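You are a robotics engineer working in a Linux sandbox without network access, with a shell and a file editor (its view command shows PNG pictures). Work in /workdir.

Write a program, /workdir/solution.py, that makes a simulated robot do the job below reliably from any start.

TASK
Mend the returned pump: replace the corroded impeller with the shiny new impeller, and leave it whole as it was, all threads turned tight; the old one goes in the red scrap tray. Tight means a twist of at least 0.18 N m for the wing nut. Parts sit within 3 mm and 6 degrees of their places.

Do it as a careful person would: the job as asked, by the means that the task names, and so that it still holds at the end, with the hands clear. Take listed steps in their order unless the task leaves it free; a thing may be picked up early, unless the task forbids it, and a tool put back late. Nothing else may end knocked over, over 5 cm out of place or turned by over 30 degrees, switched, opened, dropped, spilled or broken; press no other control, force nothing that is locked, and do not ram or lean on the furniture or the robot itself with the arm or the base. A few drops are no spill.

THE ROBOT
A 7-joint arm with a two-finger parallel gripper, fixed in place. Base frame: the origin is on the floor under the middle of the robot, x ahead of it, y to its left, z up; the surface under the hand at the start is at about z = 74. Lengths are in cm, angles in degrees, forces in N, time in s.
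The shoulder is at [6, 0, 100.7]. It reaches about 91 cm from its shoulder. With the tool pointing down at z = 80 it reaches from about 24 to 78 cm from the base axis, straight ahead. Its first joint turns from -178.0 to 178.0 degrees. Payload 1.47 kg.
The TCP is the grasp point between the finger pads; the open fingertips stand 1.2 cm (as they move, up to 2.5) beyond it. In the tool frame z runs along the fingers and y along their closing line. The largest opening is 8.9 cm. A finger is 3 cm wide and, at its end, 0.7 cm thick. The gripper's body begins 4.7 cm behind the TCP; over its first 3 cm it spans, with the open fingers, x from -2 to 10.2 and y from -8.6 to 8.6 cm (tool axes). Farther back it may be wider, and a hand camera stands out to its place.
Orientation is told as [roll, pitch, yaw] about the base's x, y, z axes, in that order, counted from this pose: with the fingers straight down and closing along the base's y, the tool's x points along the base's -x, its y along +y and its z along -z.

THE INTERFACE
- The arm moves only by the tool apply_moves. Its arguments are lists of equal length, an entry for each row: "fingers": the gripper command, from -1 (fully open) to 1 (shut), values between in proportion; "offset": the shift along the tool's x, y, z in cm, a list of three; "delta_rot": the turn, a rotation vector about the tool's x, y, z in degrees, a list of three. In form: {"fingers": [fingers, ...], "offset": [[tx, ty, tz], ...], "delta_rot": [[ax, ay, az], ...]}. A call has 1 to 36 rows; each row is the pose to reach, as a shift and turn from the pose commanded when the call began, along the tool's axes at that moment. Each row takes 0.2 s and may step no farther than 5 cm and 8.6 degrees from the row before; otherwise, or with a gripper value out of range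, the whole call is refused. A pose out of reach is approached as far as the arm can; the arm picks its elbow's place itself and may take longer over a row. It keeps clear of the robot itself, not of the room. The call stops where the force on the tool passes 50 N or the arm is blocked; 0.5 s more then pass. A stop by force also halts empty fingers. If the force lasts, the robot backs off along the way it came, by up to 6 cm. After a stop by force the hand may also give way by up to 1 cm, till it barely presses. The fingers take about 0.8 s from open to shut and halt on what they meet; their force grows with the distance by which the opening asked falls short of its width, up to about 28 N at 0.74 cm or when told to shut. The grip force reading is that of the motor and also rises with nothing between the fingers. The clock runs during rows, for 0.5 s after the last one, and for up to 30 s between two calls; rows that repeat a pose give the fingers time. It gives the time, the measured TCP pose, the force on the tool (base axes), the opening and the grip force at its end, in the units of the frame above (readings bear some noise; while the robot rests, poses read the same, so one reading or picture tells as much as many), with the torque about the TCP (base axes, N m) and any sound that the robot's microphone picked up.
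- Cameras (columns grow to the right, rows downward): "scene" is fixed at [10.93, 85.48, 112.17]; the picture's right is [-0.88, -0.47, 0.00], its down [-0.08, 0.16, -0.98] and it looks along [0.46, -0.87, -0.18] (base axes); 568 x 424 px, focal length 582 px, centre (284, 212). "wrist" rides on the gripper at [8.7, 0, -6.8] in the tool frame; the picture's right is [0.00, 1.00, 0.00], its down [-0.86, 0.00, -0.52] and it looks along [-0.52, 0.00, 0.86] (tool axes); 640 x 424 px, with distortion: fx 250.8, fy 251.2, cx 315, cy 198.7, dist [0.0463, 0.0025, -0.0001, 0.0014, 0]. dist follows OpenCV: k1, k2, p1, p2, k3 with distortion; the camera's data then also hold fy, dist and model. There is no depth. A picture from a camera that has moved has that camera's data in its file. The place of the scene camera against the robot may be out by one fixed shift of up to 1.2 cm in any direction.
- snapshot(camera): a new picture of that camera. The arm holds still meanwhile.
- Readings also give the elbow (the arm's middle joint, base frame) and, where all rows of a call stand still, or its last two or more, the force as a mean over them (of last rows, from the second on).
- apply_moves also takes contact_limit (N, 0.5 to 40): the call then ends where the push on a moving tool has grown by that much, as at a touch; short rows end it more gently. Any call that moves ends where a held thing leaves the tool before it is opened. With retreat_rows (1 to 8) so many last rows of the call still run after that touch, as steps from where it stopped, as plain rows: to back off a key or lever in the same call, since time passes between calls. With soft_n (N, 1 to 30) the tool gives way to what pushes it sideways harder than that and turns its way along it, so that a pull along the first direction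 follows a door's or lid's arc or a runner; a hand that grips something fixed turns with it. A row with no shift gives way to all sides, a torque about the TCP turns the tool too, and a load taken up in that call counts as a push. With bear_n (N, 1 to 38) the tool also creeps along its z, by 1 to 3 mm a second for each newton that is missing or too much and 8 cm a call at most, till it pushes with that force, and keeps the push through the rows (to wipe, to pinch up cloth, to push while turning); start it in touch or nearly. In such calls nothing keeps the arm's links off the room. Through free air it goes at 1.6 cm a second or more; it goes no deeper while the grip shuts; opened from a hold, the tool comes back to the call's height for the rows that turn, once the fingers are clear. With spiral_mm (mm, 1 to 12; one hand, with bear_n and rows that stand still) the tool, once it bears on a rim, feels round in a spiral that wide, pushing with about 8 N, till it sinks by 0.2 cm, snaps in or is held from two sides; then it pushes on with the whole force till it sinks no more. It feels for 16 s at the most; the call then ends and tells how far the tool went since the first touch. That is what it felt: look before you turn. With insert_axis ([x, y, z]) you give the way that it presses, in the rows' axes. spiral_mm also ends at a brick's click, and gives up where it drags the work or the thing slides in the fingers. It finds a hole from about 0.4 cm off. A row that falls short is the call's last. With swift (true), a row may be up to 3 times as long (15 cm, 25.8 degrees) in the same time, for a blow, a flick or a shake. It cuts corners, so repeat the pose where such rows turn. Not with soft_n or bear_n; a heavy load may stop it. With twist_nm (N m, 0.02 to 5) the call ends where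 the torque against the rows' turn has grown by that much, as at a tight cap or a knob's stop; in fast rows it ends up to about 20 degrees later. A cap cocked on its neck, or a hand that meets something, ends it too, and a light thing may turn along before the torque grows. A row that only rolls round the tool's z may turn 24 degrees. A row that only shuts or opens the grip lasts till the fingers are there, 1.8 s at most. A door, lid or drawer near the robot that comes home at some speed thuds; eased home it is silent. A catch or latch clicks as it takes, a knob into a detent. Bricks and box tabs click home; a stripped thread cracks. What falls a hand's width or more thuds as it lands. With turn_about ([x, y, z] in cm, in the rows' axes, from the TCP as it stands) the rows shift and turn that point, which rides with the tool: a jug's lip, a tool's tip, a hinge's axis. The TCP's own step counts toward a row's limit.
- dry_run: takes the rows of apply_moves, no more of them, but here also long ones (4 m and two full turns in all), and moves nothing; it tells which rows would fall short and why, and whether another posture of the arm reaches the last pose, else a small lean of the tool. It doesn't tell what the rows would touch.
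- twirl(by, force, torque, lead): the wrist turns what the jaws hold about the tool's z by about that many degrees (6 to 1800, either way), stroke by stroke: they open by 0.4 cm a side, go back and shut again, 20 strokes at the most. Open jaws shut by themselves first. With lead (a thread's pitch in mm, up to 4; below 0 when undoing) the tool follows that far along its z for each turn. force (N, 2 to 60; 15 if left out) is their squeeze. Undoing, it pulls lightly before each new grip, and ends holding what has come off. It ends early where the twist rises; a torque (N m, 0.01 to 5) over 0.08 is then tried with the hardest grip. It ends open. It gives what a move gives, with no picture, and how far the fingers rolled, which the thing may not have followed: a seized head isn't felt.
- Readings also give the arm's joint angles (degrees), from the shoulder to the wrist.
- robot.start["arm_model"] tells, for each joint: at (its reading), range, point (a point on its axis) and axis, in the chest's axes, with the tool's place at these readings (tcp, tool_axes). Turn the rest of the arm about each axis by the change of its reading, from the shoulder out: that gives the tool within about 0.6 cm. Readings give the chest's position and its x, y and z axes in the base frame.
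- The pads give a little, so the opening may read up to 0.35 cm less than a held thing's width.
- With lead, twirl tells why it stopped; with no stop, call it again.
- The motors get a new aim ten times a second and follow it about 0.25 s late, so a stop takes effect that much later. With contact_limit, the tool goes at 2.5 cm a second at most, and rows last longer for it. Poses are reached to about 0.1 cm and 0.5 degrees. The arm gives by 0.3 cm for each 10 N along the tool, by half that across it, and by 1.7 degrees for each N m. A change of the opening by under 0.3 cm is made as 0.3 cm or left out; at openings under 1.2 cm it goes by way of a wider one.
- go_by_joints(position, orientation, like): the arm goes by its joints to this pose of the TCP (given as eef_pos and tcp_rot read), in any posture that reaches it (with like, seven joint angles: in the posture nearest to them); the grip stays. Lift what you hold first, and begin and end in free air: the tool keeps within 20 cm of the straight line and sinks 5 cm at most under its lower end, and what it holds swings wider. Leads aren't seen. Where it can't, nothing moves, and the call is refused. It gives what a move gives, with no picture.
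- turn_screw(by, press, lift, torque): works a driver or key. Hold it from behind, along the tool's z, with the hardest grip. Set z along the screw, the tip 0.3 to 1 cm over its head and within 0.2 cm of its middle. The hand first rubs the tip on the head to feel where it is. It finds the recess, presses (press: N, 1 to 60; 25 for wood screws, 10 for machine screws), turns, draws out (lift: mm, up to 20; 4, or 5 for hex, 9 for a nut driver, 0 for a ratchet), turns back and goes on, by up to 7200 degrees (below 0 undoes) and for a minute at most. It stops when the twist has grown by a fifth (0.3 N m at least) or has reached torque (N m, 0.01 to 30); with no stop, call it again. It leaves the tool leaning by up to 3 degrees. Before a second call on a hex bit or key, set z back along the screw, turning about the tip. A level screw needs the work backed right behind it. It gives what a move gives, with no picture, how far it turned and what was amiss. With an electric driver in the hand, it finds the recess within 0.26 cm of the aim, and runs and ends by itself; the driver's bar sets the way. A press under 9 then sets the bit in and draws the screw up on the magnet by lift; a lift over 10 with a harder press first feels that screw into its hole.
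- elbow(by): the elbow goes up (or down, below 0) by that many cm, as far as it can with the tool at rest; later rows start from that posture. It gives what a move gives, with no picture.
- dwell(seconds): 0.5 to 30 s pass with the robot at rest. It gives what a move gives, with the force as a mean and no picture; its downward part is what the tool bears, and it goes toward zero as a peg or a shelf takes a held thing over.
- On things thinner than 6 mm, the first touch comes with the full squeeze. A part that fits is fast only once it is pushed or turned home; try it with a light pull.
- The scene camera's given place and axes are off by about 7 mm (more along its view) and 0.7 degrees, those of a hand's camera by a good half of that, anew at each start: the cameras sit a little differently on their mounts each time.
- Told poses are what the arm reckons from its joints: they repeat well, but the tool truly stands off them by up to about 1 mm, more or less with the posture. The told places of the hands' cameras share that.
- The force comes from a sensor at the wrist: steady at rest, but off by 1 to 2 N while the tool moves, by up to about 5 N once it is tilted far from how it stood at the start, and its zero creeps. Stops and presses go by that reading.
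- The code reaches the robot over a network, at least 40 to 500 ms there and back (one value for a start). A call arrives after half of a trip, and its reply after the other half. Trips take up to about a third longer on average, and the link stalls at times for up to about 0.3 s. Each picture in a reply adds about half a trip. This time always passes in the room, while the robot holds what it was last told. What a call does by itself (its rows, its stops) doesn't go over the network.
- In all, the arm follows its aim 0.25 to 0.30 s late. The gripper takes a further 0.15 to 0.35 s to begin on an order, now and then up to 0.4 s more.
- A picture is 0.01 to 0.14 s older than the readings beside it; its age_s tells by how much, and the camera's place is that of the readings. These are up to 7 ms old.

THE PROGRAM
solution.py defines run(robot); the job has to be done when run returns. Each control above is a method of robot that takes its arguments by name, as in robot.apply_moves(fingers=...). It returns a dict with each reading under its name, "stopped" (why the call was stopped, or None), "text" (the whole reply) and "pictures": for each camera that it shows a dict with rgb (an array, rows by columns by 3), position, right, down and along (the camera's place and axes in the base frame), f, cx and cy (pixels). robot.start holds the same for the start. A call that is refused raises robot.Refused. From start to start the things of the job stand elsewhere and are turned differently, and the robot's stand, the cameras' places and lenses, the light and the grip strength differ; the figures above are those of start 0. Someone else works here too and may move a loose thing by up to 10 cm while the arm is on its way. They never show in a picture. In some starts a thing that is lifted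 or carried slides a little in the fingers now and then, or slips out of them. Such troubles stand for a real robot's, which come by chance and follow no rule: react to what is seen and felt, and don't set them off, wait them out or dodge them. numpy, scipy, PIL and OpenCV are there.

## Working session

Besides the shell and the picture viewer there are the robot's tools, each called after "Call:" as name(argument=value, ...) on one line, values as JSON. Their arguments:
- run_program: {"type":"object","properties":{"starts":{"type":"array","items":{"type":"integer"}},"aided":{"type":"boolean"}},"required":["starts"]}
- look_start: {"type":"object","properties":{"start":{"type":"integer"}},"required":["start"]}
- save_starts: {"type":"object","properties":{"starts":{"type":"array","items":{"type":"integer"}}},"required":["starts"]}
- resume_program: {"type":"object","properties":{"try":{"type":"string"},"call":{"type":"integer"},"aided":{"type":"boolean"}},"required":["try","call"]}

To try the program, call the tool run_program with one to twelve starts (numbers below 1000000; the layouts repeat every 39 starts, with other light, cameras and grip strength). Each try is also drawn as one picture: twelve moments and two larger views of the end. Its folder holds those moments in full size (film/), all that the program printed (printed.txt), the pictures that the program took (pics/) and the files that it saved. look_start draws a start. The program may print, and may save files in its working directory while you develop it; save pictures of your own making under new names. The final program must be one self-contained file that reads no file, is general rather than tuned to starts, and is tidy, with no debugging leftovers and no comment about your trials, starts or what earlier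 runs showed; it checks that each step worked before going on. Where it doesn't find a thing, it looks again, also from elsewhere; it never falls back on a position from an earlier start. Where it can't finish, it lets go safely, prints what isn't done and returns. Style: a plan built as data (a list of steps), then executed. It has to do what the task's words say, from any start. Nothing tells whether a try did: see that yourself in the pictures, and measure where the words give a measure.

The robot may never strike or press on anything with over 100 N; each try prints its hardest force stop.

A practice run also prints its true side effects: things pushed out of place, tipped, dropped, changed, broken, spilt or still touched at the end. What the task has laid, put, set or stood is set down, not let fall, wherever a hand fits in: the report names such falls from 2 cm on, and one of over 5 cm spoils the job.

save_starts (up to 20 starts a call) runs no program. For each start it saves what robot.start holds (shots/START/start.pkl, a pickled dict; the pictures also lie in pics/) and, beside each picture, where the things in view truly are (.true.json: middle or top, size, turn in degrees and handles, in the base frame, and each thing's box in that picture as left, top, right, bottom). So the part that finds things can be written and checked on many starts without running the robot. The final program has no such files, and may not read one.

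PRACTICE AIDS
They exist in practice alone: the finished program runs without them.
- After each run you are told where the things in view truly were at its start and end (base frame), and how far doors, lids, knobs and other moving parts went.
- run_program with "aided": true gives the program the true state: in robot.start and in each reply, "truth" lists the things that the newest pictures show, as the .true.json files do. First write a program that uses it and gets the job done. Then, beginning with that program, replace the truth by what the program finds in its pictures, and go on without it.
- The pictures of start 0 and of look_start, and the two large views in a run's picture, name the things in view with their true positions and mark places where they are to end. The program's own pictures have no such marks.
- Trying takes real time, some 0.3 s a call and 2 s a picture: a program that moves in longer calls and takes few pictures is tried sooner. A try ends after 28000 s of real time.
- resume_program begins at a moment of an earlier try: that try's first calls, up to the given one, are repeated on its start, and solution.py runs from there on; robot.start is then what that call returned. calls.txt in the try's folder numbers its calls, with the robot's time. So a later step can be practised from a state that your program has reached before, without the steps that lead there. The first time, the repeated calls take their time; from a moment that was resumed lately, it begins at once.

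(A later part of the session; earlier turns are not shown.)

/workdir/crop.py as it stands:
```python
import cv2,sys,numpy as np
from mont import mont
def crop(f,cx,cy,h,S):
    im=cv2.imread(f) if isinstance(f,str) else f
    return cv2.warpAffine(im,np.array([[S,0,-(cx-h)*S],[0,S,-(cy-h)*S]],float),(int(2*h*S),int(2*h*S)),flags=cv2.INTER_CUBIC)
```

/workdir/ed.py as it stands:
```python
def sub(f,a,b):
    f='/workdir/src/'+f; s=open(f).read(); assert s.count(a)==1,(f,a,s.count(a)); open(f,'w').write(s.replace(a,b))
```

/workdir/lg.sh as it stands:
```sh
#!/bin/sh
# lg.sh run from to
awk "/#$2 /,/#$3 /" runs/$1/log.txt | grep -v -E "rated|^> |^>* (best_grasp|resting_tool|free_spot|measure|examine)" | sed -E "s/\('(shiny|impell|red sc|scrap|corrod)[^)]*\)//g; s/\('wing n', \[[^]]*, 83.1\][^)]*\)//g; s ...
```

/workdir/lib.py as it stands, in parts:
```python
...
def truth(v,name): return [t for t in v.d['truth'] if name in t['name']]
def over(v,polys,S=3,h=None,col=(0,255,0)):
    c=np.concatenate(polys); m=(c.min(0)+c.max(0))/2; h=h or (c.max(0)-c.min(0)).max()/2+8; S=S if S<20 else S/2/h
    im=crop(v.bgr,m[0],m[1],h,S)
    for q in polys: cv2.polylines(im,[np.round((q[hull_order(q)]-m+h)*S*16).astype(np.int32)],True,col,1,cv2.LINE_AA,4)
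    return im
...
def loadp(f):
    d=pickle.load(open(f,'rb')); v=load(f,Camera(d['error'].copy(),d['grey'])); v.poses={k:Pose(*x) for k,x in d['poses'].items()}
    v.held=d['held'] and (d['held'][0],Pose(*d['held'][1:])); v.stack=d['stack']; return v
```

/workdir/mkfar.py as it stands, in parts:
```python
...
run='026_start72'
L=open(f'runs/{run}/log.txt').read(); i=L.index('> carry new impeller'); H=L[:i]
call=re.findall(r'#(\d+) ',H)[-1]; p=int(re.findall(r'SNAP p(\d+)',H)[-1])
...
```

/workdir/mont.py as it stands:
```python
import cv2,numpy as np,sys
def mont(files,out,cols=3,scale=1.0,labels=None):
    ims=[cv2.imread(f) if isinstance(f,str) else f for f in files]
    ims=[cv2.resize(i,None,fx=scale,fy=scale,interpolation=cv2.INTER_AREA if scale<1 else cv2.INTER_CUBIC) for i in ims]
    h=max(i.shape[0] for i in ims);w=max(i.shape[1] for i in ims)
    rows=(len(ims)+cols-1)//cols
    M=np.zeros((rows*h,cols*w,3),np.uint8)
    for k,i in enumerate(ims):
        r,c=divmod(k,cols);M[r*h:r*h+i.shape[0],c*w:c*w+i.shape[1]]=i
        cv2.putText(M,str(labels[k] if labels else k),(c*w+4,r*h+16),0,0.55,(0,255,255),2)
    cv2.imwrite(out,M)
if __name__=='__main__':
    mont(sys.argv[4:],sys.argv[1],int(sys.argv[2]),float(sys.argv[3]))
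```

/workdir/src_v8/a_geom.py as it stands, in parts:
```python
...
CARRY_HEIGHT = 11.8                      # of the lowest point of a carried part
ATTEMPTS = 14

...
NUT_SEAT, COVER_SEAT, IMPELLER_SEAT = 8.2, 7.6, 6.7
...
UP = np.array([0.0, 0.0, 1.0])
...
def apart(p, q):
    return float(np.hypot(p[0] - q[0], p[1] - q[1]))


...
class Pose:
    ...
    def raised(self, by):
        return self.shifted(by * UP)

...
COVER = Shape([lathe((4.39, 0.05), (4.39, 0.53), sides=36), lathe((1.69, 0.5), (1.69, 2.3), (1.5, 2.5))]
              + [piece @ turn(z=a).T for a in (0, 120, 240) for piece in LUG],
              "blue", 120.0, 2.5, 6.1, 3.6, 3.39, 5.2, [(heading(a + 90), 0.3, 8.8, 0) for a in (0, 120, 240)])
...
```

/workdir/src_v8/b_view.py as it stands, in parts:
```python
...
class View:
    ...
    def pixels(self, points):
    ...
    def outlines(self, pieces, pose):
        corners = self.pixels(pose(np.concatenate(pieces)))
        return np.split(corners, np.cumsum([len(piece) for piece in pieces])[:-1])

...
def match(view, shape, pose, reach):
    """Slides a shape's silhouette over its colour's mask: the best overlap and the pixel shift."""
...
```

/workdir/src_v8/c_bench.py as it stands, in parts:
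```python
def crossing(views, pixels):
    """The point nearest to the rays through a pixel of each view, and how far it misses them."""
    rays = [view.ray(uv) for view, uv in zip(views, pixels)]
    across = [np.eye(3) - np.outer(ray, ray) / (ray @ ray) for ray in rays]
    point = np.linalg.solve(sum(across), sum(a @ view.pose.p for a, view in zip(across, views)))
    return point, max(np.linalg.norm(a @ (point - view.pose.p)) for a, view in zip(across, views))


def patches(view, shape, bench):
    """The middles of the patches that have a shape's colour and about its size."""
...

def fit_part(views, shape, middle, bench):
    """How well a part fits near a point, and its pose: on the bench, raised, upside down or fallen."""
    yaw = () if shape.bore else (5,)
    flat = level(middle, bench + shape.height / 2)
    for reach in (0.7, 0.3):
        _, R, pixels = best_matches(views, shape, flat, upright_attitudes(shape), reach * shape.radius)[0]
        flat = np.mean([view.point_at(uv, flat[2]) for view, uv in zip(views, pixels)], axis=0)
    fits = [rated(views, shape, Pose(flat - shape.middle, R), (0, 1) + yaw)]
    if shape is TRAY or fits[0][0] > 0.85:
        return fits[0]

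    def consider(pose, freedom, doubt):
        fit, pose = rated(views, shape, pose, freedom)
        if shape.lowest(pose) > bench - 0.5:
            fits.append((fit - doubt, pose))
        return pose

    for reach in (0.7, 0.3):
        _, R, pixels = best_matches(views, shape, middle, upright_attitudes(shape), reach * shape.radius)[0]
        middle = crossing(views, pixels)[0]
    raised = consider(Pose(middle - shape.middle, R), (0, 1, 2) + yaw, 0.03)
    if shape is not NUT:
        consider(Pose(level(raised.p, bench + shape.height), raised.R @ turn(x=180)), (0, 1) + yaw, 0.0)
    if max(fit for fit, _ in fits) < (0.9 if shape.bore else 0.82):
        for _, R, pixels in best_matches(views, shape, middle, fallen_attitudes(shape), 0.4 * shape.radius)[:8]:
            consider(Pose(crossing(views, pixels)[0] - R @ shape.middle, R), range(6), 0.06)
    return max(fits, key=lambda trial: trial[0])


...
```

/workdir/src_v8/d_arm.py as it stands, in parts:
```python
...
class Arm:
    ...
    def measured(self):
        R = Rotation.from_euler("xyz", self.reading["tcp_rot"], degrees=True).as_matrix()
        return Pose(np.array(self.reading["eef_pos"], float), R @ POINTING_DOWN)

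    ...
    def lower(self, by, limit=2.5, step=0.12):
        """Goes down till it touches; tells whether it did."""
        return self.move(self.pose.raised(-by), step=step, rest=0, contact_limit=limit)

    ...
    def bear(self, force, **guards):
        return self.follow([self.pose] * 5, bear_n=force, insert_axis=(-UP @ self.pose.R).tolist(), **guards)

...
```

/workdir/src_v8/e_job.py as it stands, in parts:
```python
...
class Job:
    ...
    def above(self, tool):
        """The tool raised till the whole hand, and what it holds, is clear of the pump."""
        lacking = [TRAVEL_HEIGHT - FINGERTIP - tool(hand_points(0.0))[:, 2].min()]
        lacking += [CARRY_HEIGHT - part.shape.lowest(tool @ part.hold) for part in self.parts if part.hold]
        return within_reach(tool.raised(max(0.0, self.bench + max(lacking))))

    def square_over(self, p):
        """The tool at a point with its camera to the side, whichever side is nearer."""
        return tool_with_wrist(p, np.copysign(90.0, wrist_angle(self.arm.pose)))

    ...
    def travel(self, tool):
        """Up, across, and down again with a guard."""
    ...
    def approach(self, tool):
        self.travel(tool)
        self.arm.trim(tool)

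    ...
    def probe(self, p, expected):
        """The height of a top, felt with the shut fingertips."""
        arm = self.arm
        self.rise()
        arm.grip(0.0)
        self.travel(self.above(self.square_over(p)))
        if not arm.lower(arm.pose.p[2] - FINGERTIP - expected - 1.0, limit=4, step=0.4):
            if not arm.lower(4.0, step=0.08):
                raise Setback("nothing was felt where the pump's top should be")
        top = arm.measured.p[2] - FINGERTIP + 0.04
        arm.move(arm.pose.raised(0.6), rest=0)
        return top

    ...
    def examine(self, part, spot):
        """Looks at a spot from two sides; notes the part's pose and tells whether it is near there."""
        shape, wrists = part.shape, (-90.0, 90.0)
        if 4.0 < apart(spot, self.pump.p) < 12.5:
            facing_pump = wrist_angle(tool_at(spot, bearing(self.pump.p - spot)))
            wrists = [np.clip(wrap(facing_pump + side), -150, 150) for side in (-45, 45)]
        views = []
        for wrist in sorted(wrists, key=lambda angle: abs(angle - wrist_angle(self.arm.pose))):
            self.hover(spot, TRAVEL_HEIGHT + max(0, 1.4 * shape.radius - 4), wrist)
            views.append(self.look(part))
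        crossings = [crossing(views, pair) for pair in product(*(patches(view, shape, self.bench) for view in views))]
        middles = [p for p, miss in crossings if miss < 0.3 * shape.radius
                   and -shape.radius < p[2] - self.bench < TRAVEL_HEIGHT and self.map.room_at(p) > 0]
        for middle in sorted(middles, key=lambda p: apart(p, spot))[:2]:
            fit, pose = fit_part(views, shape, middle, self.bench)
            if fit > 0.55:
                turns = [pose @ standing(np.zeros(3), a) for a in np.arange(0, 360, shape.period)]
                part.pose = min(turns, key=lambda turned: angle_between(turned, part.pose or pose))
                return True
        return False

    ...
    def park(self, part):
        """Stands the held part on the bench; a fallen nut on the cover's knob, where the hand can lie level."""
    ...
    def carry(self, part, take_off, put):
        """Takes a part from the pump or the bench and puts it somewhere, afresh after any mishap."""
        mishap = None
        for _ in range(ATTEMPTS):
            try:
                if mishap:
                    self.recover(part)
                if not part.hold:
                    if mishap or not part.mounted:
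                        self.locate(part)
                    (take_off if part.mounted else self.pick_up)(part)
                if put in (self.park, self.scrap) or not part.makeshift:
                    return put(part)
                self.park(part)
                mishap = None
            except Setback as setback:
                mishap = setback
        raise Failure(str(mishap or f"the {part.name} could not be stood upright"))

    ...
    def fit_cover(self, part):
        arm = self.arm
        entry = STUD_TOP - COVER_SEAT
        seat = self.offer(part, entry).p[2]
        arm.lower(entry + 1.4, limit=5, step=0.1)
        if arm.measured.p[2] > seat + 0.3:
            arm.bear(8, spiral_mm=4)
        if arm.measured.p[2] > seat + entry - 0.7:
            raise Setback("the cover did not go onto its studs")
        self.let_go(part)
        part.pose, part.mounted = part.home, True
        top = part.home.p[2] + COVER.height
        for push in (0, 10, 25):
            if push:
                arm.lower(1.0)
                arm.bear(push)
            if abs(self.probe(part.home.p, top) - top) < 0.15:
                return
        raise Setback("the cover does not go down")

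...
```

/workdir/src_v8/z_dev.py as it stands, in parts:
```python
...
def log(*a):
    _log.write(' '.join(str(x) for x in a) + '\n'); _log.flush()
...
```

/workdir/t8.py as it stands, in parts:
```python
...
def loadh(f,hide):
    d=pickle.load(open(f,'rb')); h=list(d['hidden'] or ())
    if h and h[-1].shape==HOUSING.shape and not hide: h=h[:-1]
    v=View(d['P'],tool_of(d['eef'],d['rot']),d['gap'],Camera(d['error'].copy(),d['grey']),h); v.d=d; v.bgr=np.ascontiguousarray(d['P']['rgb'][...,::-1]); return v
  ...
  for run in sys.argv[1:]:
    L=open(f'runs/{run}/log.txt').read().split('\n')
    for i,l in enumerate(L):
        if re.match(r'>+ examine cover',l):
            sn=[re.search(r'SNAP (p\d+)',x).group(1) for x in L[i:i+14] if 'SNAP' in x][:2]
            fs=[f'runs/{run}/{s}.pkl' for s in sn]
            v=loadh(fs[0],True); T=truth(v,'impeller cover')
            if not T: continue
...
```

```bash
cd /workdir && grep -E "#441 " runs/043_start93/log.txt | cut -c150-400; grep -n -E "close_on cover|<<< offer|spiral|<<< probe|best_grasp G.*w3.4|^>> (pull_off|fit_cover|park) cover" runs/043_start93/log.txt | sed -n '1,70p' | sed -E 's/ J \[[^]]*\]//; s/ E [0-9]+//; s/ T -?[0-9.]+//; s/  +/ /g; s/the tool went since the first touch//' | grep -v close_on | cut -c1-170 | awk -F: '$1>700' | head -42; cat > t10.py <<'E'
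from lib import *
ims=[]
for k,c in ((37,None),(38,None),(39,None),(40,None)):
    v=loadp(f'runs/043_start93/p{k:03d}.pkl'); P=v.poses['cover']
    ims.append(over(v,v.outlines(COVER.pieces,P),420))
for k in (38,39):
    v=loadp(f'runs/043_start93/p{k:03d}.pkl'); P=v.poses['cover']; m=v.pixels(P.p); ims.append(crop(v.bgr,m[0],m[1],90,420/180))
mont(ims,'v/a.png',3,0.9)
E
python3 t10.py
```

```text
, 8, 105, -4, 50, -91]  ['the tool went since the first touch: [-0.2, 0.01, -0.32]']
722:<<< best_grasp G(P(61.60,-0.09,84.22 y179.2 t5.1) w3.4 d2.0 lean4) P(62.63,-0.29,80.18 y56.9 t28.6)
818:<<< best_grasp G(P(61.48,-0.05,83.93 y-166.5 t8.7) w3.4 d2.0 lean8) P(62.78,0.01,79.96 y54.9 t32.1)
852:>> pull_off cover
861:>> fit_cover cover
865:<<< offer P(62.17,-0.09,85.29 y89.9 t0.3) P(62.19,-0.06,81.67 y60.0 t0.0)
876:<<< probe 85.13
885:<<< probe 85.10
894:<<< probe 85.08
921:<<< best_grasp G(P(61.58,0.23,84.23 y27.1 t11.9) w3.4 d2.0 lean-3) P(62.81,-0.05,80.25 y56.0 t29.5)
960:<<< best_grasp G(P(61.72,-0.51,84.31 y167.4 t10.2) w3.4 d2.0 lean3) P(62.76,-0.03,80.29 y56.5 t28.2)
996:<<< best_grasp G(P(62.71,-0.32,84.20 y-59.1 t6.1) w3.4 d2.0 lean2) P(61.90,0.23,80.14 y61.5 t26.8)
1030:>> pull_off cover
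1040:>> fit_cover cover
1044:<<< offer P(62.20,-0.05,85.26 y89.9 t0.4) P(62.19,-0.06,81.67 y60.0 t0.0)
1046: #593 apply 5 {'bear_n': 8, 'spiral_mm': 4} t 1297.8 [61.99, -0.05, 85.2] [-0.1, -0.2, 89.4] F [1.2, -0.1, 0.1] gap 3.4 27.5 STOP row 5: it sank and bears again, or 
1056:<<< probe 85.08
1065:<<< probe 85.07
1074:<<< probe 85.14
1101:<<< best_grasp G(P(61.77,0.06,83.90 y-165.2 t3.7) w3.4 d2.0 lean3) P(62.72,0.20,79.83 y56.8 t27.4)
1137:<<< best_grasp G(P(61.53,-0.75,84.09 y-27.3 t16.2) w3.4 d2.0 lean-0) P(62.70,-0.07,80.14 y55.6 t28.8)
1193:<<< best_grasp G(P(61.25,-0.44,83.58 y-25.6 t15.7) w3.4 d2.9 lean8) P(63.05,-0.27,79.74 y54.5 t38.4)
1232:<<< best_grasp G(P(61.59,0.18,84.22 y27.2 t10.2) w3.4 d2.0 lean-1) P(62.64,-0.08,80.18 y56.2 t27.1)
1270:<<< best_grasp G(P(61.53,-0.74,84.19 y152.8 t15.2) w3.4 d2.0 lean1) P(62.72,-0.14,80.23 y55.8 t28.9)
1344:>> pull_off cover
1353:>> fit_cover cover
1358:<<< offer P(62.19,-0.06,85.27 y-90.3 t0.3) P(62.19,-0.06,81.67 y60.0 t0.0)
1369:<<< probe 84.12
1461: #770 apply 5 {'bear_n': 5, 'spiral_mm': 3} t 1704.6 [64.57, 4.76, 86.34] [0.9, 0.0, -57.0] F [0.9, -0.4, 2.1] gap 0.32 26.0 STOP row 5: it sank and bears again, or 
1567: #855 apply 5 {'bear_n': 5, 'spiral_mm': 3} t 1869.1 [56.75, -0.03, 86.58] [1.2, 0.0, -57.2] F [1.5, -0.1, 1.6] gap 0.32 25.6 STOP row 5: it sank and bears again, or
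1622: #883 apply 5 {'bear_n': 5, 'spiral_mm': 3} t 1936.0 [56.76, 0.03, 86.35] [-0.2, 0.0, -57.0] F [0.9, 0.7, 2.3] gap 0.32 25.3 STOP row 5: it sank and bears again, or 
```

View /workdir/v/a.png

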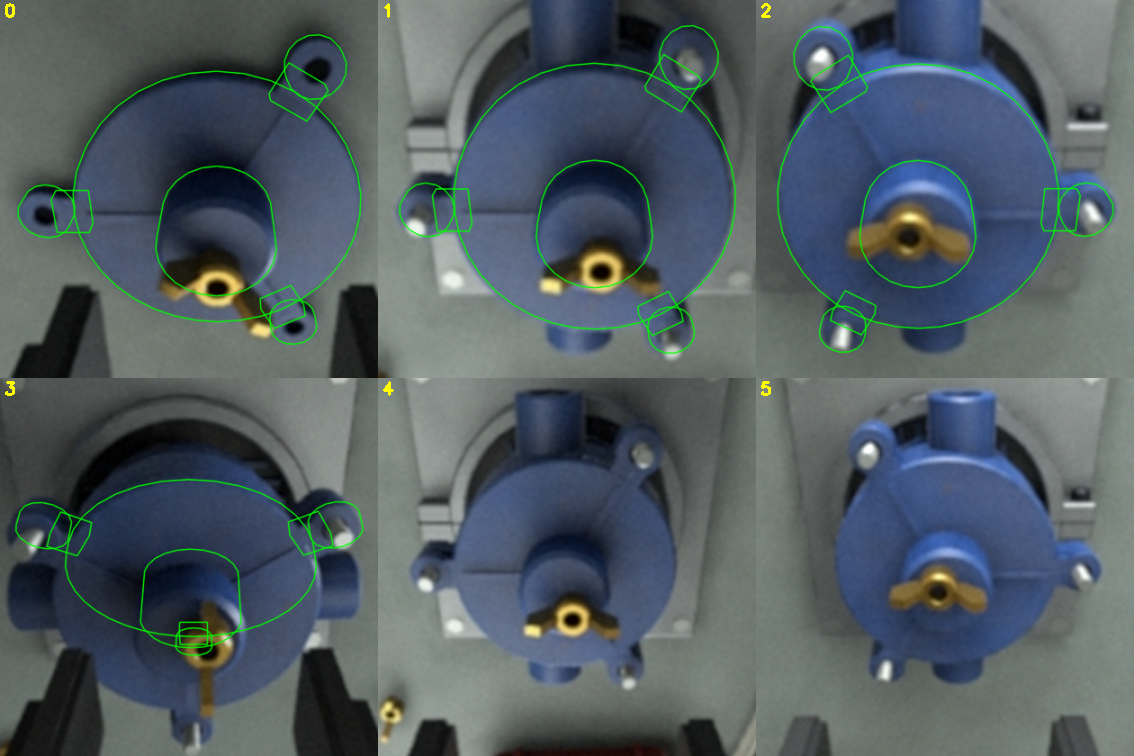

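```bash
cd /workdir && grep -E "#(44[0-5]|45[6-9]|46[01]) " runs/043_start93/log.txt | sed -E 's/  +/ /g' | cut -c1-330; sed -n '/#465 SNAP/,/fit_part/p' runs/043_start93/log.txt | grep rated | head -5; grep -l "set_down wing nut . \[.* 8[0-9]\.[0-9]*\]" runs/0*_start*/log.txt | tr '\n' ' '
```

```text
 #440 apply 30 {'contact_limit': 5} t 930.1 [62.17, -0.08, 86.59] [-0.1, 0.0, -90.3] F [-0.7, 0.3, -1.9] T 0.03 E 125 gap 3.4 28.0 J [-6, 23, 7, 103, -3, 53, -87] STOP row 13: the force on the tool changed by as much 
 #441 apply 5 {'bear_n': 8, 'spiral_mm': 4} t 948.4 [61.94, -0.07, 84.94] [0.6, 0.4, -86.0] F [12.3, 9.6, 2.7] T 0.15 E 125 gap 3.4 27.6 J [-8, 24, 8, 105, -4, 50, -91] ['the tool went since the first touch: [-0.2, 0.01, -0.32]']
 #442 apply 1 t 950.6 [61.95, -0.07, 84.94] [0.5, 0.4, -86.0] F [-0.1, -0.3, 1.3] T 0.0 E 125 gap 5.17 0.0 J [-7, 24, 8, 105, -4, 50, -91] 
 #443 apply 4 t 952.2 [61.4, -1.01, 90.63] [-0.2, -0.2, -87.0] F [-0.1, -0.5, 1.4] T 0.0 E 126 gap 5.17 0.1 J [-8, 19, 8, 102, -3, 58, -91] 
 #444 apply 1 t 953.9 [61.4, -1.01, 90.6] [-0.3, -0.2, -87.0] F [-0.2, -0.5, 1.3] T 0.0 E 126 gap 0.0 22.8 J [-8, 19, 8, 102, -3, 58, -91] 
 #445 apply 5 {'contact_limit': 5} t 955.7 [61.65, -0.99, 89.08] [-0.8, -0.5, -91.0] F [-0.3, -0.5, 1.5] T 0.0 E 126 gap 0.0 22.7 J [-7, 21, 7, 101, -4, 57, -87] 
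 #456 apply 5 {'bear_n': 25} t 974.0 [62.27, -0.03, 87.57] [0.0, -0.3, -90.0] F [-7.3, -0.8, 26.6] T 0.0 E 125 gap 0.0 22.2 J [-7, 23, 8, 102, -4, 55, -87] 
 #457 apply 1 t 975.1 [62.05, -0.07, 87.9] [-0.5, 0.0, -90.0] F [-0.1, -0.3, 1.3] T 0.0 E 125 gap 0.0 22.8 J [-7, 22, 8, 102, -3, 55, -87] 
 #458 apply 1 t 976.2 [62.05, -0.05, 87.92] [-0.5, 0.1, -90.0] F [0.0, -0.3, 1.4] T 0.0 E 125 gap 0.0 22.3 J [-7, 22, 8, 102, -3, 55, -87] 
 #459 apply 2 t 977.4 [61.95, -0.13, 87.91] [-0.4, 0.1, -90.0] F [-0.1, -0.3, 1.4] T 0.0 E 125 gap 0.0 22.7 J [-7, 22, 8, 102, -3, 55, -87] 
 #460 apply 5 {'contact_limit': 4} t 978.6 [61.91, -0.11, 87.56] [-0.7, 0.1, -90.0] F [-0.6, -0.3, 2.6] T 0.0 E 125 gap 0.0 22.4 J [-7, 22, 8, 102, -3, 55, -87] STOP row 3: the force on the tool passed its limit at ['stops so far: 1, the hardest at 50 N']
 #461 apply 1 t 979.6 [61.88, -0.11, 88.21] [-0.6, 0.1, -90.0] F [-0.1, -0.2, 1.2] T 0.01 E 125 gap 0.0 22.7 J [-7, 22, 8, 102, -3, 56, -87] ['stops so far: 1, the hardest at 50 N']
<<<<< rated [0.41,P(61.68,0.33,74.07 y53.2 t0.0)]
<<<<< rated [0.50,P(62.35,0.16,79.38 y59.8 t0.0)]
<<<<< rated [0.45,P(62.32,0.21,76.57 y-120.8 t0.0)]
<<<<< rated [0.36,P(61.94,0.27,79.31 y52.3 t50.4)]
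<<<<< rated [0.54,P(61.58,0.55,79.48 y60.8 t29.0)]
runs/020_start28/log.txt runs/021_start28/log.txt runs/040_start75/log.txt runs/043_start93/log.txt runs/043_start97/log.txt 
```

```bash
cd /workdir && python3 - <<'E'
from ed import sub
sub('e_job.py','''                if put in (self.park, self.scrap) or not part.makeshift:
                    return put(part)
                self.park(part)
                mishap = None
''','''                if put == self.scrap or not part.makeshift:
                    return put(part)
                self.park(part)
                if put == self.park and part.pose.p[2] < self.bench + COVER_SEAT:
                    return
                mishap = None
''')
sub('e_job.py','''        self.travel(self.above(self.square_over(p)))
        if not arm.lower(''','''        self.approach(self.above(self.square_over(p)))
        if not arm.lower(''')
sub('c_bench.py','''def fit_part(views, shape, middle, bench):
    """How well a part fits near a point, and its pose: on the bench, raised, upside down or fallen."""
''','''def fit_part(views, shape, middle, bench, home=None):
    """How well a part fits near a point, and its pose: on the bench, at home, raised, upside down or fallen."""
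''')
sub('c_bench.py','''        return pose

    for reach in (0.7, 0.3):
''','''        return pose

    if home and apart(home.p, middle) < shape.radius / 2:
        consider(home, (0, 1, 2) + yaw, 0.0)
    for reach in (0.7, 0.3):
''')
sub('e_job.py','fit_part(views, shape, middle, self.bench)','fit_part(views, shape, middle, self.bench, part.home)')
E
cat > t11.py <<'E'
from t8 import *
for run in sys.argv[1:]:
    L=open(f'runs/{run}/log.txt').read().split('\n'); n=0
    for i,l in enumerate(L):
        if re.match(r'>+ examine cover',l):
            sn=[re.search(r'SNAP (p\d+)',x).group(1) for x in L[i:i+14] if 'SNAP' in x][:2]
            views=[loadh(f'runs/{run}/{s}.pkl',False) for s in sn]; d=views[0].d; home=Pose(*d['pump']).raised(COVER_SEAT)
            cr=[crossing(views,pair) for pair in product(*(patches(v,COVER,d['bench']) for v in views))]
            ms=sorted([p for p,miss in cr if miss<1.83 and apart(p,home.p)<6],key=lambda p:apart(p,home.p))
            if not ms: continue
            n+=1
            if n>7: break
            fit,pose=fit_part(views,COVER,ms[0],d['bench'],home); T=d['truth'] and truth(views[0],'impeller cover')
            print(run[:3],sn[0],T and (T[0]['centre'][2],T[0]['tilt']),f'{apart(ms[0],home.p):.1f} fit {fit:.2f}',pose.p-home.p,round(pose.tilt),flush=True)
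E
python3 t11.py 043_start93 036_start72 037_start72
python3 - <<'E'
import glob,re
n=0;out=[]
for f in sorted(glob.glob('/workdir/runs/0[24]*_start*/log.txt')):
    L=open(f).read()
    for m in re.finditer(r'>> fit_cover cover\n(.*?)>>> let_go',L,re.S):
        n+=1; s=re.search(r".*spiral_mm.*",m[1])
        if s: out.append((f[14:25],re.search(r' F (\[.*?\])',s[0])[1],'STOP' in s[0]))
print(n,out)
E
```

```text
043 p035 None 5.6 fit 0.33 [ 0.52  5.4  -2.58] 58
043 p038 None 0.2 fit 0.79 [-0.07 -0.07  0.03] 0
043 p041 None 0.2 fit 0.80 [-0.05 -0.07  0.03] 0
043 p044 None 0.2 fit 0.80 [-0.05 -0.05  0.02] 0
043 p047 None 0.1 fit 0.83 [-0.06 -0.07  0.04] 0
043 p050 None 0.4 fit 0.81 [-0.06 -0.04  0.04] 0
043 p053 None 0.2 fit 0.80 [-0.05 -0.08  0.02] 0
036 p000 (75.3, 0) 2.0 fit 0.35 [ 0.44  1.42 -7.6 ] 0
036 p003 (82.9, 0) 0.1 fit 0.86 [-0.18  0.06  0.1 ] 0
036 p005 (82.9, 0) 0.3 fit 0.88 [ 0.22 -0.24  0.05] 0
036 p007 (82.9, 0) 0.6 fit 0.89 [-0.08  0.74 -0.01] 0
036 p024 (75.8, 5) 1.2 fit 0.90 [ -2.82 -10.78  -7.01] 6
036 p026 (75.8, 5) 0.1 fit 0.35 [ 0.27  0.41 -7.6 ] 0
036 p029 (84.1, 16) 2.8 fit 0.89 [-3.58 -1.23  1.16] 16
037 p000 (75.3, 0) 2.1 fit 0.34 [ 0.37  1.39 -7.6 ] 0
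037 p003 (82.9, 0) 0.2 fit 0.86 [-0.14  0.34  0.04] 0
037 p005 (75.3, 180) 2.8 fit 0.24 [-0.36  1.02 -7.6 ] 0
037 p007 (75.3, 180) 1.4 fit 0.27 [-0.21 -0.54 -7.6 ] 0
037 p022 (83.8, 16) 2.4 fit 0.63 [1.68 1.9  1.09] 13
037 p026 (75.3, 0) 4.3 fit 0.40 [ 0.83 -0.37 -7.6 ] 0
037 p029 (82.9, 0) 0.3 fit 0.88 [-0.5   0.3   0.02] 0
74 [('022_start13', '[-0.7, 0.0, -1.2]', True), ('022_start37', '[0.1, 0.1, -1.8]', True), ('023_start41', '[-2.2, -1.8, 4.2]', False), ('023_start42', '[1.2, -0.3, -1.2]', True), ('023_start45', '[3.3, -1.2, 1.8]', False), ('023_start46', '[-0.1, -0.4, -1.7]', True), ('023_start47', '[0.5, -1.2, -1.7]', True), ('023_start50', '[-4.4, 3.1, 4.6]', False), ('025_start52', '[1.6, 0.7, -2.4]', True), ('025_start53', '[1.1, -0.9, -1.2]', True), ('025_start54', '[-0.5, 1.1, -2.9]', True), ('025_start62', '[-2.7, 1.6, 4.9]', False), ('026_start64', '[-0.6, -0.7, -1.9]', True), ('026_start66', '[-0.8, 0.8, -2.7]', True), ('026_start67', '[1.7, -0.4, -1.5]', True), ('026_start72', '[0.1, 2.2, 3.7]', False), ('040_start86', '[-1.3, -0.3, -2.5]', True), ('043_start89', '[-0.5, -0.1, -2.0]', True), ('043_start93', '[12.3, 9.6, 2.7]', False), ('043_start93', '[1.2, -0.1, 0.1]', True), ('043_start95', '[0.3, 0.2, -1.6]', True)]
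```

```bash
cd /workdir && python3 - <<'E'
from ed import sub
sub('e_job.py','''        if arm.measured.p[2] > seat + 0.3:
            arm.bear(8, spiral_mm=4)
''','''        if arm.measured.p[2] > seat + 0.3:
            arm.bear(8)
        if arm.measured.p[2] > seat + entry - 0.7:
            arm.bear(8, spiral_mm=4)
''')
sub('a_geom.py','ATTEMPTS = 14','ATTEMPTS = 20')
E
cp -r src src_v9; ./build.sh dev
```

```text
1593 solution.py
```

Call:
run_program(starts=[93,98,99,100,101,102,103,104,105,106,107,108], aided=false)

```text
start 93: the program ran to its end; ended at 1392 s after 683 calls; force stops 0; side effects: none; picture: runs/044_start93/film.png
truly, at the start (base frame, cm): shiny new impeller middle [49.8, -2.3, 75.1], turned -106.0 degrees; impeller cover middle [61.1, 0.0, 82.8], turned -90.0 degrees; wing nut middle [64.6, -4.6, 83.1], turned -90.0 degrees; wing nut middle [64.7, 4.6, 83.1], turned -90.0 degrees; wing nut middle [56.7, 0.0, 83.1], turned -90.0 degrees; scrap top [63.0, -24.0, 74.4], turned -87.0 degrees
truly, at the end (base frame, cm): impeller cover middle [61.2, 0.0, 82.8], turned -90.0 degrees; wing nut middle [64.6, -4.6, 83.1], turned 102.0 degrees; wing nut middle [64.7, 4.6, 83.1], turned -70.0 degrees; wing nut middle [56.7, 0.0, 83.1], turned 107.0 degrees; corroded impeller middle [62.2, -23.7, 75.5], turned -161.0 degrees; red scrap tray middle [63.0, -24.0, 76.0], turned -87.0 degrees; leaflet middle [85.1, -8.3, 87.3], turned -103.0 degrees
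The pump is mended.

start 98: the program ran to its end; ended at 1207 s after 652 calls; force stops 0; side effects: none; picture: runs/044_start98/film.png
truly, at the start (base frame, cm): shiny new impeller middle [70.1, 16.6, 75.1], turned 145.0 degrees; impeller cover middle [71.1, 0.0, 82.8], turned -90.0 degrees; wing nut middle [74.6, -4.6, 83.1], turned -90.0 degrees; wing nut middle [74.7, 4.6, 83.1], turned -90.0 degrees; wing nut middle [66.7, 0.0, 83.1], turned -90.0 degrees; scrap top [73.0, -24.0, 74.4], turned -87.0 degrees
truly, at the end (base frame, cm): impeller cover middle [71.2, 0.0, 82.8], turned -90.0 degrees; wing nut middle [74.6, -4.6, 83.1], turned 106.0 degrees; wing nut middle [74.7, 4.6, 83.1], turned -68.0 degrees; wing nut middle [66.7, 0.0, 83.1], turned 108.0 degrees; corroded impeller middle [71.9, -23.6, 75.5], turned -180.0 degrees; red scrap tray middle [73.0, -24.0, 76.0], turned -87.0 degrees; leaflet middle [93.9, -14.6, 87.3], turned -94.0 degrees
The pump is mended.

start 99: the program ran to its end; ended at 1229 s after 694 calls; force stops 0; side effects: none; picture: runs/044_start99/film.png
truly, at the start (base frame, cm): shiny new impeller middle [57.8, 3.9, 75.1], turned -2.0 degrees; impeller cover middle [71.1, 0.0, 82.8], turned -90.0 degrees; wing nut middle [74.6, -4.6, 83.1], turned -90.0 degrees; wing nut middle [74.7, 4.6, 83.1], turned -90.0 degrees; wing nut middle [66.7, 0.0, 83.1], turned -90.0 degrees; scrap top [73.0, -24.0, 74.4], turned -87.0 degrees
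truly, at the end (base frame, cm): impeller cover middle [71.1, -0.1, 82.8], turned -90.0 degrees; wing nut middle [74.6, -4.6, 83.1], turned 103.0 degrees; wing nut middle [74.7, 4.6, 83.1], turned 107.0 degrees; wing nut middle [66.7, 0.0, 83.1], turned 104.0 degrees; corroded impeller middle [71.8, -23.7, 75.5], turned -165.0 degrees; scrap top [73.0, -24.0, 74.4], turned -87.0 degrees; red scrap tray middle [73.0, -24.0, 76.0], turned -87.0 degrees; leaflet middle [93.8, -17.0, 87.3], turned -89.0 degrees
The pump is mended.

start 100: the program ran to its end; ended at 1312 s after 663 calls; force stops 0; side effects: none; picture: runs/044_start100/film.png
truly, at the start (base frame, cm): shiny new impeller middle [40.6, 4.1, 75.1], turned -92.0 degrees; impeller cover middle [66.2, 10.0, 82.8], turned -90.0 degrees; wing nut middle [69.7, 14.6, 83.1], turned -90.0 degrees; wing nut middle [61.7, 10.0, 83.1], turned -90.0 degrees; scrap top [68.0, -14.0, 74.4], turned -87.0 degrees; red scrap tray middle [68.0, -14.0, 76.0], turned -87.0 degrees
truly, at the end (base frame, cm): impeller cover middle [66.2, 10.0, 82.8], turned -90.0 degrees; wing nut middle [69.7, 5.4, 83.1], turned 108.0 degrees; wing nut middle [69.7, 14.6, 83.1], turned 108.0 degrees; wing nut middle [61.7, 10.0, 83.1], turned -75.0 degrees; corroded impeller middle [66.9, -13.7, 75.5], turned -159.0 degrees; red scrap tray middle [68.0, -14.0, 76.0], turned -87.0 degrees; leaflet middle [93.8, -3.2, 87.3], turned -81.0 degrees
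The pump is mended.

start 101: the program ran to its end; ended at 1223 s after 643 calls; force stops 0; side effects: none; picture: runs/044_start101/film.png
truly, at the start (base frame, cm): shiny new impeller middle [46.2, 25.5, 75.1], turned 82.0 degrees; impeller cover middle [61.2, 20.0, 82.8], turned -90.0 degrees; wing nut middle [64.7, 15.4, 83.1], turned -90.0 degrees; wing nut middle [64.7, 24.6, 83.1], turned -90.0 degrees; wing nut middle [56.7, 20.0, 83.1], turned -90.0 degrees; scrap top [63.0, -4.0, 74.4], turned -87.0 degrees; red scrap tray middle [63.0, -4.0, 76.0], turned -87.0 degrees
truly, at the end (base frame, cm): impeller cover middle [61.2, 20.0, 82.8], turned -90.0 degrees; wing nut middle [64.7, 15.4, 83.1], turned -77.0 degrees; wing nut middle [64.7, 24.6, 83.1], turned -75.0 degrees; wing nut middle [56.7, 20.0, 83.1], turned -81.0 degrees; red scrap tray middle [63.0, -4.0, 76.0], turned -87.0 degrees; leaflet middle [86.9, 2.1, 87.3], turned -104.0 degrees
The pump is mended.

start 102: the program ran to its end; ended at 1349 s after 737 calls; force stops 0; side effects: none; picture: runs/044_start102/film.png
truly, at the start (base frame, cm): shiny new impeller middle [53.5, 36.0, 75.1], turned 0.0 degrees; impeller cover middle [66.2, 15.0, 82.8], turned -90.0 degrees; wing nut middle [69.7, 10.4, 83.1], turned -90.0 degrees; wing nut middle [69.7, 19.6, 83.1], turned -90.0 degrees; wing nut middle [61.7, 15.0, 83.1], turned -90.0 degrees; scrap top [68.0, -9.0, 74.4], turned -87.0 degrees; red scrap tray middle [68.0, -9.0, 76.0], turned -87.0 degrees
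truly, at the end (base frame, cm): impeller cover middle [66.1, 14.9, 82.8], turned -90.0 degrees; wing nut middle [69.7, 10.4, 83.1], turned -77.0 degrees; wing nut middle [69.7, 19.6, 83.1], turned 105.0 degrees; wing nut middle [61.7, 15.0, 83.1], turned -79.0 degrees; corroded impeller middle [66.8, -8.9, 75.5], turned -163.0 degrees; scrap top [68.0, -9.0, 74.4], turned -87.0 degrees; red scrap tray middle [68.0, -9.0, 76.0], turned -87.0 degrees
The pump is mended.

start 103: the program ran to its end; ended at 1353 s after 744 calls; force stops 0; side effects: none; picture: runs/044_start103/film.png
truly, at the start (base frame, cm): shiny new impeller middle [80.2, 9.0, 75.1], turned 49.0 degrees; impeller cover middle [66.1, 0.0, 82.8], turned -90.0 degrees; wing nut middle [69.6, -4.6, 83.1], turned -90.0 degrees; wing nut middle [69.7, 4.6, 83.1], turned -90.0 degrees; wing nut middle [61.7, 0.0, 83.1], turned -90.0 degrees; scrap top [70.8, -14.1, 74.4], turned -180.0 degrees
truly, at the end (base frame, cm): impeller cover middle [66.1, 0.0, 82.8], turned -90.0 degrees; wing nut middle [69.6, -4.6, 83.1], turned -76.0 degrees; wing nut middle [69.7, 4.6, 83.1], turned -71.0 degrees; wing nut middle [61.7, 0.0, 83.1], turned 105.0 degrees; corroded impeller middle [69.8, -14.0, 75.5], turned -120.0 degrees; scrap top [70.8, -14.1, 74.4], turned -180.0 degrees; red scrap tray middle [70.8, -14.1, 76.0], turned -180.0 degrees
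The pump is mended.

start 104: the program ran to its end; ended at 1273 s after 681 calls; force stops 0; side effects: none; picture: runs/044_start104/film.png
truly, at the start (base frame, cm): shiny new impeller middle [50.8, 12.7, 75.1], turned 103.0 degrees; impeller cover middle [66.1, 10.0, 82.8], turned -90.0 degrees; wing nut middle [69.7, 5.4, 83.1], turned -90.0 degrees; wing nut middle [69.7, 14.6, 83.1], turned -90.0 degrees; wing nut middle [61.7, 10.0, 83.1], turned -90.0 degrees; scrap top [68.0, -14.0, 74.4], turned -87.0 degrees; red scrap tray middle [68.0, -14.0, 76.0], turned -87.0 degrees
truly, at the end (base frame, cm): impeller cover middle [66.1, 10.0, 82.8], turned -90.0 degrees; wing nut middle [69.7, 5.4, 83.1], turned 103.0 degrees; wing nut middle [69.7, 14.6, 83.1], turned 104.0 degrees; wing nut middle [61.7, 10.0, 83.1], turned -75.0 degrees; corroded impeller middle [66.9, -13.9, 75.5], turned -159.0 degrees; red scrap tray middle [68.0, -14.0, 76.0], turned -87.0 degrees; leaflet middle [93.8, -3.7, 87.3], turned -80.0 degrees
The pump is mended.

start 105: the program ran to its end; ended at 1279 s after 655 calls; force stops 0; side effects: none; picture: runs/044_start105/film.png
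truly, at the start (base frame, cm): shiny new impeller middle [70.8, 35.1, 75.1], turned 18.0 degrees; impeller cover middle [66.1, 5.0, 82.8], turned -90.0 degrees; wing nut middle [69.7, 0.4, 83.1], turned -90.0 degrees; wing nut middle [69.7, 9.6, 83.1], turned -90.0 degrees; wing nut middle [61.7, 5.0, 83.1], turned -90.0 degrees; scrap top [68.0, -19.0, 74.4], turned -87.0 degrees
truly, at the end (base frame, cm): impeller cover middle [66.2, 5.0, 82.8], turned -90.0 degrees; wing nut middle [69.7, 0.4, 83.1], turned 106.0 degrees; wing nut middle [69.7, 9.6, 83.1], turned 109.0 degrees; wing nut middle [61.7, 5.0, 83.1], turned 102.0 degrees; corroded impeller middle [67.0, -18.9, 75.5], turned -155.0 degrees; scrap top [68.0, -19.0, 74.4], turned -87.0 degrees; red scrap tray middle [68.0, -19.0, 76.0], turned -87.0 degrees; leaflet middle [90.8, -17.8, 87.3], turned -93.0 degrees
The pump is mended.

start 106: the program ran to its end; ended at 1260 s after 698 calls; force stops 0; side effects: none; picture: runs/044_start106/film.png
truly, at the start (base frame, cm): shiny new impeller middle [47.9, -4.3, 75.1], turned 85.0 degrees; impeller cover middle [66.2, 5.0, 82.8], turned -90.0 degrees; wing nut middle [69.7, 0.4, 83.1], turned -90.0 degrees; wing nut middle [69.7, 9.6, 83.1], turned -90.0 degrees; wing nut middle [61.7, 5.0, 83.1], turned -90.0 degrees; scrap top [68.0, -19.0, 74.4], turned -87.0 degrees
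truly, at the end (base frame, cm): impeller cover middle [66.2, 5.0, 82.8], turned -90.0 degrees; wing nut middle [69.7, 0.4, 83.1], turned 107.0 degrees; wing nut middle [69.7, 9.6, 83.1], turned -72.0 degrees; wing nut middle [61.7, 5.0, 83.1], turned 109.0 degrees; corroded impeller middle [67.1, -18.9, 75.5], turned -154.0 degrees; scrap top [68.0, -19.0, 74.4], turned -87.0 degrees; red scrap tray middle [68.0, -19.0, 76.0], turned -87.0 degrees; leaflet middle [91.6, -5.2, 87.3], turned -98.0 degrees
The pump is mended.

start 107: the program ran to its end; ended at 1446 s after 689 calls; force stops 0; side effects: none; picture: runs/044_start107/film.png
truly, at the start (base frame, cm): impeller cover middle [66.1, 10.0, 82.8], turned -90.0 degrees; wing nut middle [69.7, 5.4, 83.1], turned -90.0 degrees; wing nut middle [69.7, 14.6, 83.1], turned -90.0 degrees; wing nut middle [61.7, 10.0, 83.1], turned -90.0 degrees; scrap top [68.0, -14.0, 74.4], turned -87.0 degrees
truly, at the end (base frame, cm): impeller cover middle [66.2, 10.0, 82.8], turned -90.0 degrees; wing nut middle [69.7, 5.4, 83.1], turned 104.0 degrees; wing nut middle [69.6, 14.6, 83.1], turned 111.0 degrees; wing nut middle [61.7, 10.0, 83.1], turned -78.0 degrees; corroded impeller middle [67.0, -13.8, 75.5], turned -99.0 degrees; scrap top [68.0, -14.0, 74.4], turned -87.0 degrees; red scrap tray middle [68.0, -14.0, 76.0], turned -87.0 degrees; leaflet middle [87.4, -8.0, 87.3], turned -94.0 degrees
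The pump is mended.

start 108: the program ran to its end; ended at 1525 s after 750 calls; force stops 0; side effects: none; picture: runs/044_start108/film.png
truly, at the start (base frame, cm): shiny new impeller middle [74.8, 12.7, 75.1], turned -12.0 degrees; impeller cover middle [66.1, -5.0, 82.8], turned -90.0 degrees; wing nut middle [69.6, -9.6, 83.1], turned -90.0 degrees; wing nut middle [69.6, -0.4, 83.1], turned -90.0 degrees; wing nut middle [61.7, -5.0, 83.1], turned -90.0 degrees; scrap top [68.0, -29.0, 74.4], turned -87.0 degrees; red scrap tray middle [68.0, -29.0, 76.0], turned -87.0 degrees
truly, at the end (base frame, cm): impeller cover middle [66.1, -5.0, 82.8], turned -90.0 degrees; wing nut middle [69.6, -9.6, 83.1], turned 104.0 degrees; wing nut middle [69.6, -0.4, 83.1], turned -74.0 degrees; wing nut middle [61.7, -5.0, 83.1], turned 103.0 degrees; corroded impeller middle [67.9, -29.2, 77.3], turned 75.0 degrees; scrap top [68.1, -29.7, 74.4], turned -86.0 degrees; red scrap tray middle [68.1, -29.7, 76.0], turned -86.0 degrees; leaflet middle [89.3, -21.9, 87.3], turned -83.0 degrees
The pump is mended.
```

```bash
cd /workdir; python3 dig.py 044 16 | grep -v " spiral$" | grep -v "measure False" | cut -c1-130 | sed 's/ \. \.\]/]/; s/Setback//'
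```

```text
044_start93 The pump is mended.
044_start98 The pump is mended.
044_start99 The pump is mended.
     [carry wing nut 1] LEFT #443 t 810.6 [64.64, 12.79, 89.41] thud
     [carry wing nut 1] #443 !! screw_on ('a part slipped out of the fingers')
044_start100 The pump is mended.
     [carry wing nut 1] #112 heard: thud']
     [carry wing nut 1] LEFT #114 t 213.9 [63.43, 27.14, 89.49]
     [carry wing nut 1] #114 !!! set_down ('a part slipped out of the fingers')
044_start101 The pump is mended.
044_start102 The pump is mended.
     [carry wing nut 2] LEFT #185 t 330.3 [61.68, 15.0, 88.17]
     [carry wing nut 2] #185 !!! lift ('a part slipped out of the fingers')
     [carry new impeller] LEFT #348 t 643.8 [53.18, 35.07, 89.88]
     [carry new impeller] #348 !!! offer ('a part slipped out of the fingers')
     [carry wing nut 3] #614 !! pick_up ('the wing nut 3 is not where it was seen')
     [carry wing nut 3] #646 !! screw_on ('the wing nut 3 did not go onto its stud')
044_start103 The pump is mended.
     [carry new impeller] LEFT #343 t 624.6 [78.75, 8.78, 89.5]
     [carry new impeller] #343 !!! offer ('a part slipped out of the fingers')
     [carry new impeller] LEFT #360 t 654.6 [78.71, 8.23, 79.12]
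     [carry new impeller] #360 !!! lift ('a part slipped out of the fingers')
     [carry wing nut 3] LEFT #637 t 1163.0 [54.34, -12.3, 89.36]
     [carry wing nut 3] #637 !! screw_on ('a part slipped out of the fingers')
     [carry wing nut 3] #648 !! pick_up ('the wing nut 3 is not where it was seen')
044_start104 The pump is mended.
     [carry wing nut 2] #184 heard: thud']
     [carry wing nut 2] LEFT #185 t 329.7 [52.38, 0.5, 89.3]
     [carry wing nut 2] #185 !!! set_down ('a part slipped out of the fingers')
044_start105 The pump is mended.
044_start106 The pump is mended.
     [carry new impeller] LEFT #349 t 631.4 [47.94, -4.5, 86.53]
     [carry new impeller] #349 !!! offer ('a part slipped out of the fingers')
044_start107 The pump is mended.
044_start108 The pump is mended.
     [carry wing nut 3] LEFT #279 t 548.4 [58.74, -15.86, 89.45] thud
     [carry wing nut 3] #279 !!! set_down ('a part slipped out of the fingers')
     [carry corroded impelle] LEFT #363 t 741.4 [67.49, -16.57, 89.55]
     [carry corroded impelle] #363 !! scrap ('a part slipped out of the fingers')
     [carry corroded impelle] #378 !!! close_on ('the fingers missed the corroded impeller')
     [carry cover] #465 !! pick_up ('the cover is not where it was seen')
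```

```bash
cd /workdir && ./lg.sh 044_start108 362 412 150 | sed -E 's/ J \[[^]]*\]//; s/ E [0-9]+//; s/ T -?[0-9.]+//' | grep -E "^[<!]|^>+ (set_down|scrap|close_on|recover)|STOP" | grep -v "examine\|free_spot" | cut -c1-130 | head -30; cat > t10.py <<'E'
from lib import *
import re
ims=[]
for run in ('044_start108','044_start101','040_start77'):
    L=open(f'runs/{run}/log.txt').read(); H=L[:L.index('> carry new impeller')]
    for k in re.findall(r'SNAP (p\d+)',H)[-2:]:
        v=loadp(f'runs/{run}/{k}.pkl'); m=v.pixels(v.poses['scrap tray'].p+UP*2); ims.append(crop(v.bgr,m[0],m[1],120,1.1))
mont(ims,'v/a.png',6,0.8)
E
python3 t10.py
```

```text
 #363 apply 10 [67.49, -16.57, 89.55] [-0.1, 0.1, -103.5] F [-0.1, 0.3, -0.8] gap 0.0 21.7 STOP row 5: the
!! scrap Setback('a part slipped out of the fingers')
>> recover corroded impeller
<<<< fit_part [0.79,P(66.14,-16.74,76.45 y12.9 t143.5)]
<<< best_grasp G(P(66.45,-17.32,77.54 y94.5 t0.0) w5.9 d14.3 lean0) P(66.14,-16.74,76.45 y12.9 t143.5)
<<< measure True P(66.14,-16.74,76.45 y12.9 t143.5)
>>> close_on corroded impeller 5.90
!!! close_on Setback('the fingers missed the corroded impeller')
!! pick_up Setback('the fingers missed the corroded impeller')
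>> recover corroded impeller
>> scrap corroded impeller
<<< measure True P(68.11,-29.51,73.97 y93.5 t0.0)
>>> set_down corroded impeller [ 67.2 -29.12 74.37] [0,-8,8,-16]
<<<< resting_tool P(67.99,-28.69,77.35 y-105.0 t0.0) P(66.14,-16.74,76.45 y12.9 t143.5)
 #385 apply 24 {cl: 2.5} [67.98, -28.69, 78.85] [0.1, 0.0, -105.2] F [-0.2, 0.6, -0.5] gap 2.2 26.7 STOP
<<<<< fit_part [0.96,P(68.02,-29.57,73.97 y93.6 t0.0)]
<<<<< fit_part [0.66,P(68.80,-29.42,77.30 y-16.7 t88.2)]
<<<< fit_part [0.96,P(74.69,12.78,73.97 y0.0 t0.0)]
<<< best_grasp G(P(74.69,12.78,77.47 y105.0 t0.0) w2.2 d0.0 lean0) P(74.69,12.78,73.97 y0.0 t0.0)
<<<< hexagon_yaw -13.01
<<< measure True P(74.70,12.79,73.97 y-13.0 t0.0)
>>> close_on new impeller 2.21
```

View /workdir/v/a.png

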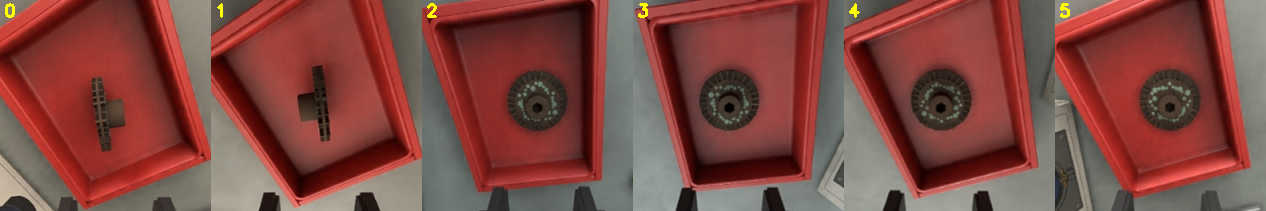

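```bash
cd /workdir && python3 - <<'E'
from ed import sub
sub('e_job.py','''                if put == self.scrap or not part.makeshift:
                    return put(part)
''','''                held_well_enough = not (part.askew if put == self.scrap else part.makeshift)
                if held_well_enough:
                    return put(part)
''')
E
./build.sh dev; python3 mkover.py 026_start72 1 old 1 >/dev/null; ./build.sh dev
```

```text
1594 solution.py
1594 solution.py
```

Call:
run_program(starts=[108], aided=false)

```text
start 108: the program ran to its end; ended at 1345 s after 666 calls; force stops 0; side effects: none; picture: runs/045_start108/film.png
truly, at the start (base frame, cm): shiny new impeller middle [74.8, 12.7, 75.1], turned -12.0 degrees; impeller cover middle [66.1, -5.0, 82.8], turned -90.0 degrees; wing nut middle [69.6, -9.6, 83.1], turned -90.0 degrees; wing nut middle [69.6, -0.4, 83.1], turned -90.0 degrees; wing nut middle [61.7, -5.0, 83.1], turned -90.0 degrees; scrap top [68.0, -29.0, 74.4], turned -87.0 degrees; red scrap tray middle [68.0, -29.0, 76.0], turned -87.0 degrees
truly, at the end (base frame, cm): impeller cover middle [66.1, -5.0, 82.8], turned -90.0 degrees; wing nut middle [69.6, -9.6, 83.1], turned 104.0 degrees; wing nut middle [69.6, -0.4, 83.1], turned -74.0 degrees; wing nut middle [61.7, -5.0, 83.1], turned 104.0 degrees; corroded impeller middle [66.9, -28.7, 75.5], turned -145.0 degrees; scrap top [68.0, -29.0, 74.4], turned -87.0 degrees; red scrap tray middle [68.0, -29.0, 76.0], turned -87.0 degrees; leaflet middle [89.3, -21.9, 87.3], turned -83.0 degrees
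The pump is mended.
```

```bash
cd /workdir; sed -n '/> carry corroded/,/> carry new/p' runs/045_start108/log.txt | grep -E "^!|fit_part \[|best_grasp G|resting_tool P|^>> (park|scrap)" | cut -c1-100
```

```text
>> scrap corroded impeller
<<<< resting_tool P(66.95,-28.57,77.86 y-150.0 t0.0) P(66.92,-4.92,80.67 y-29.6 t0.0)
<<<<< fit_part [0.96,P(67.90,-28.91,73.97 y92.9 t0.0)]
<<<<< fit_part [0.83,P(66.79,-28.56,74.40 y0.0 t0.0)]
```

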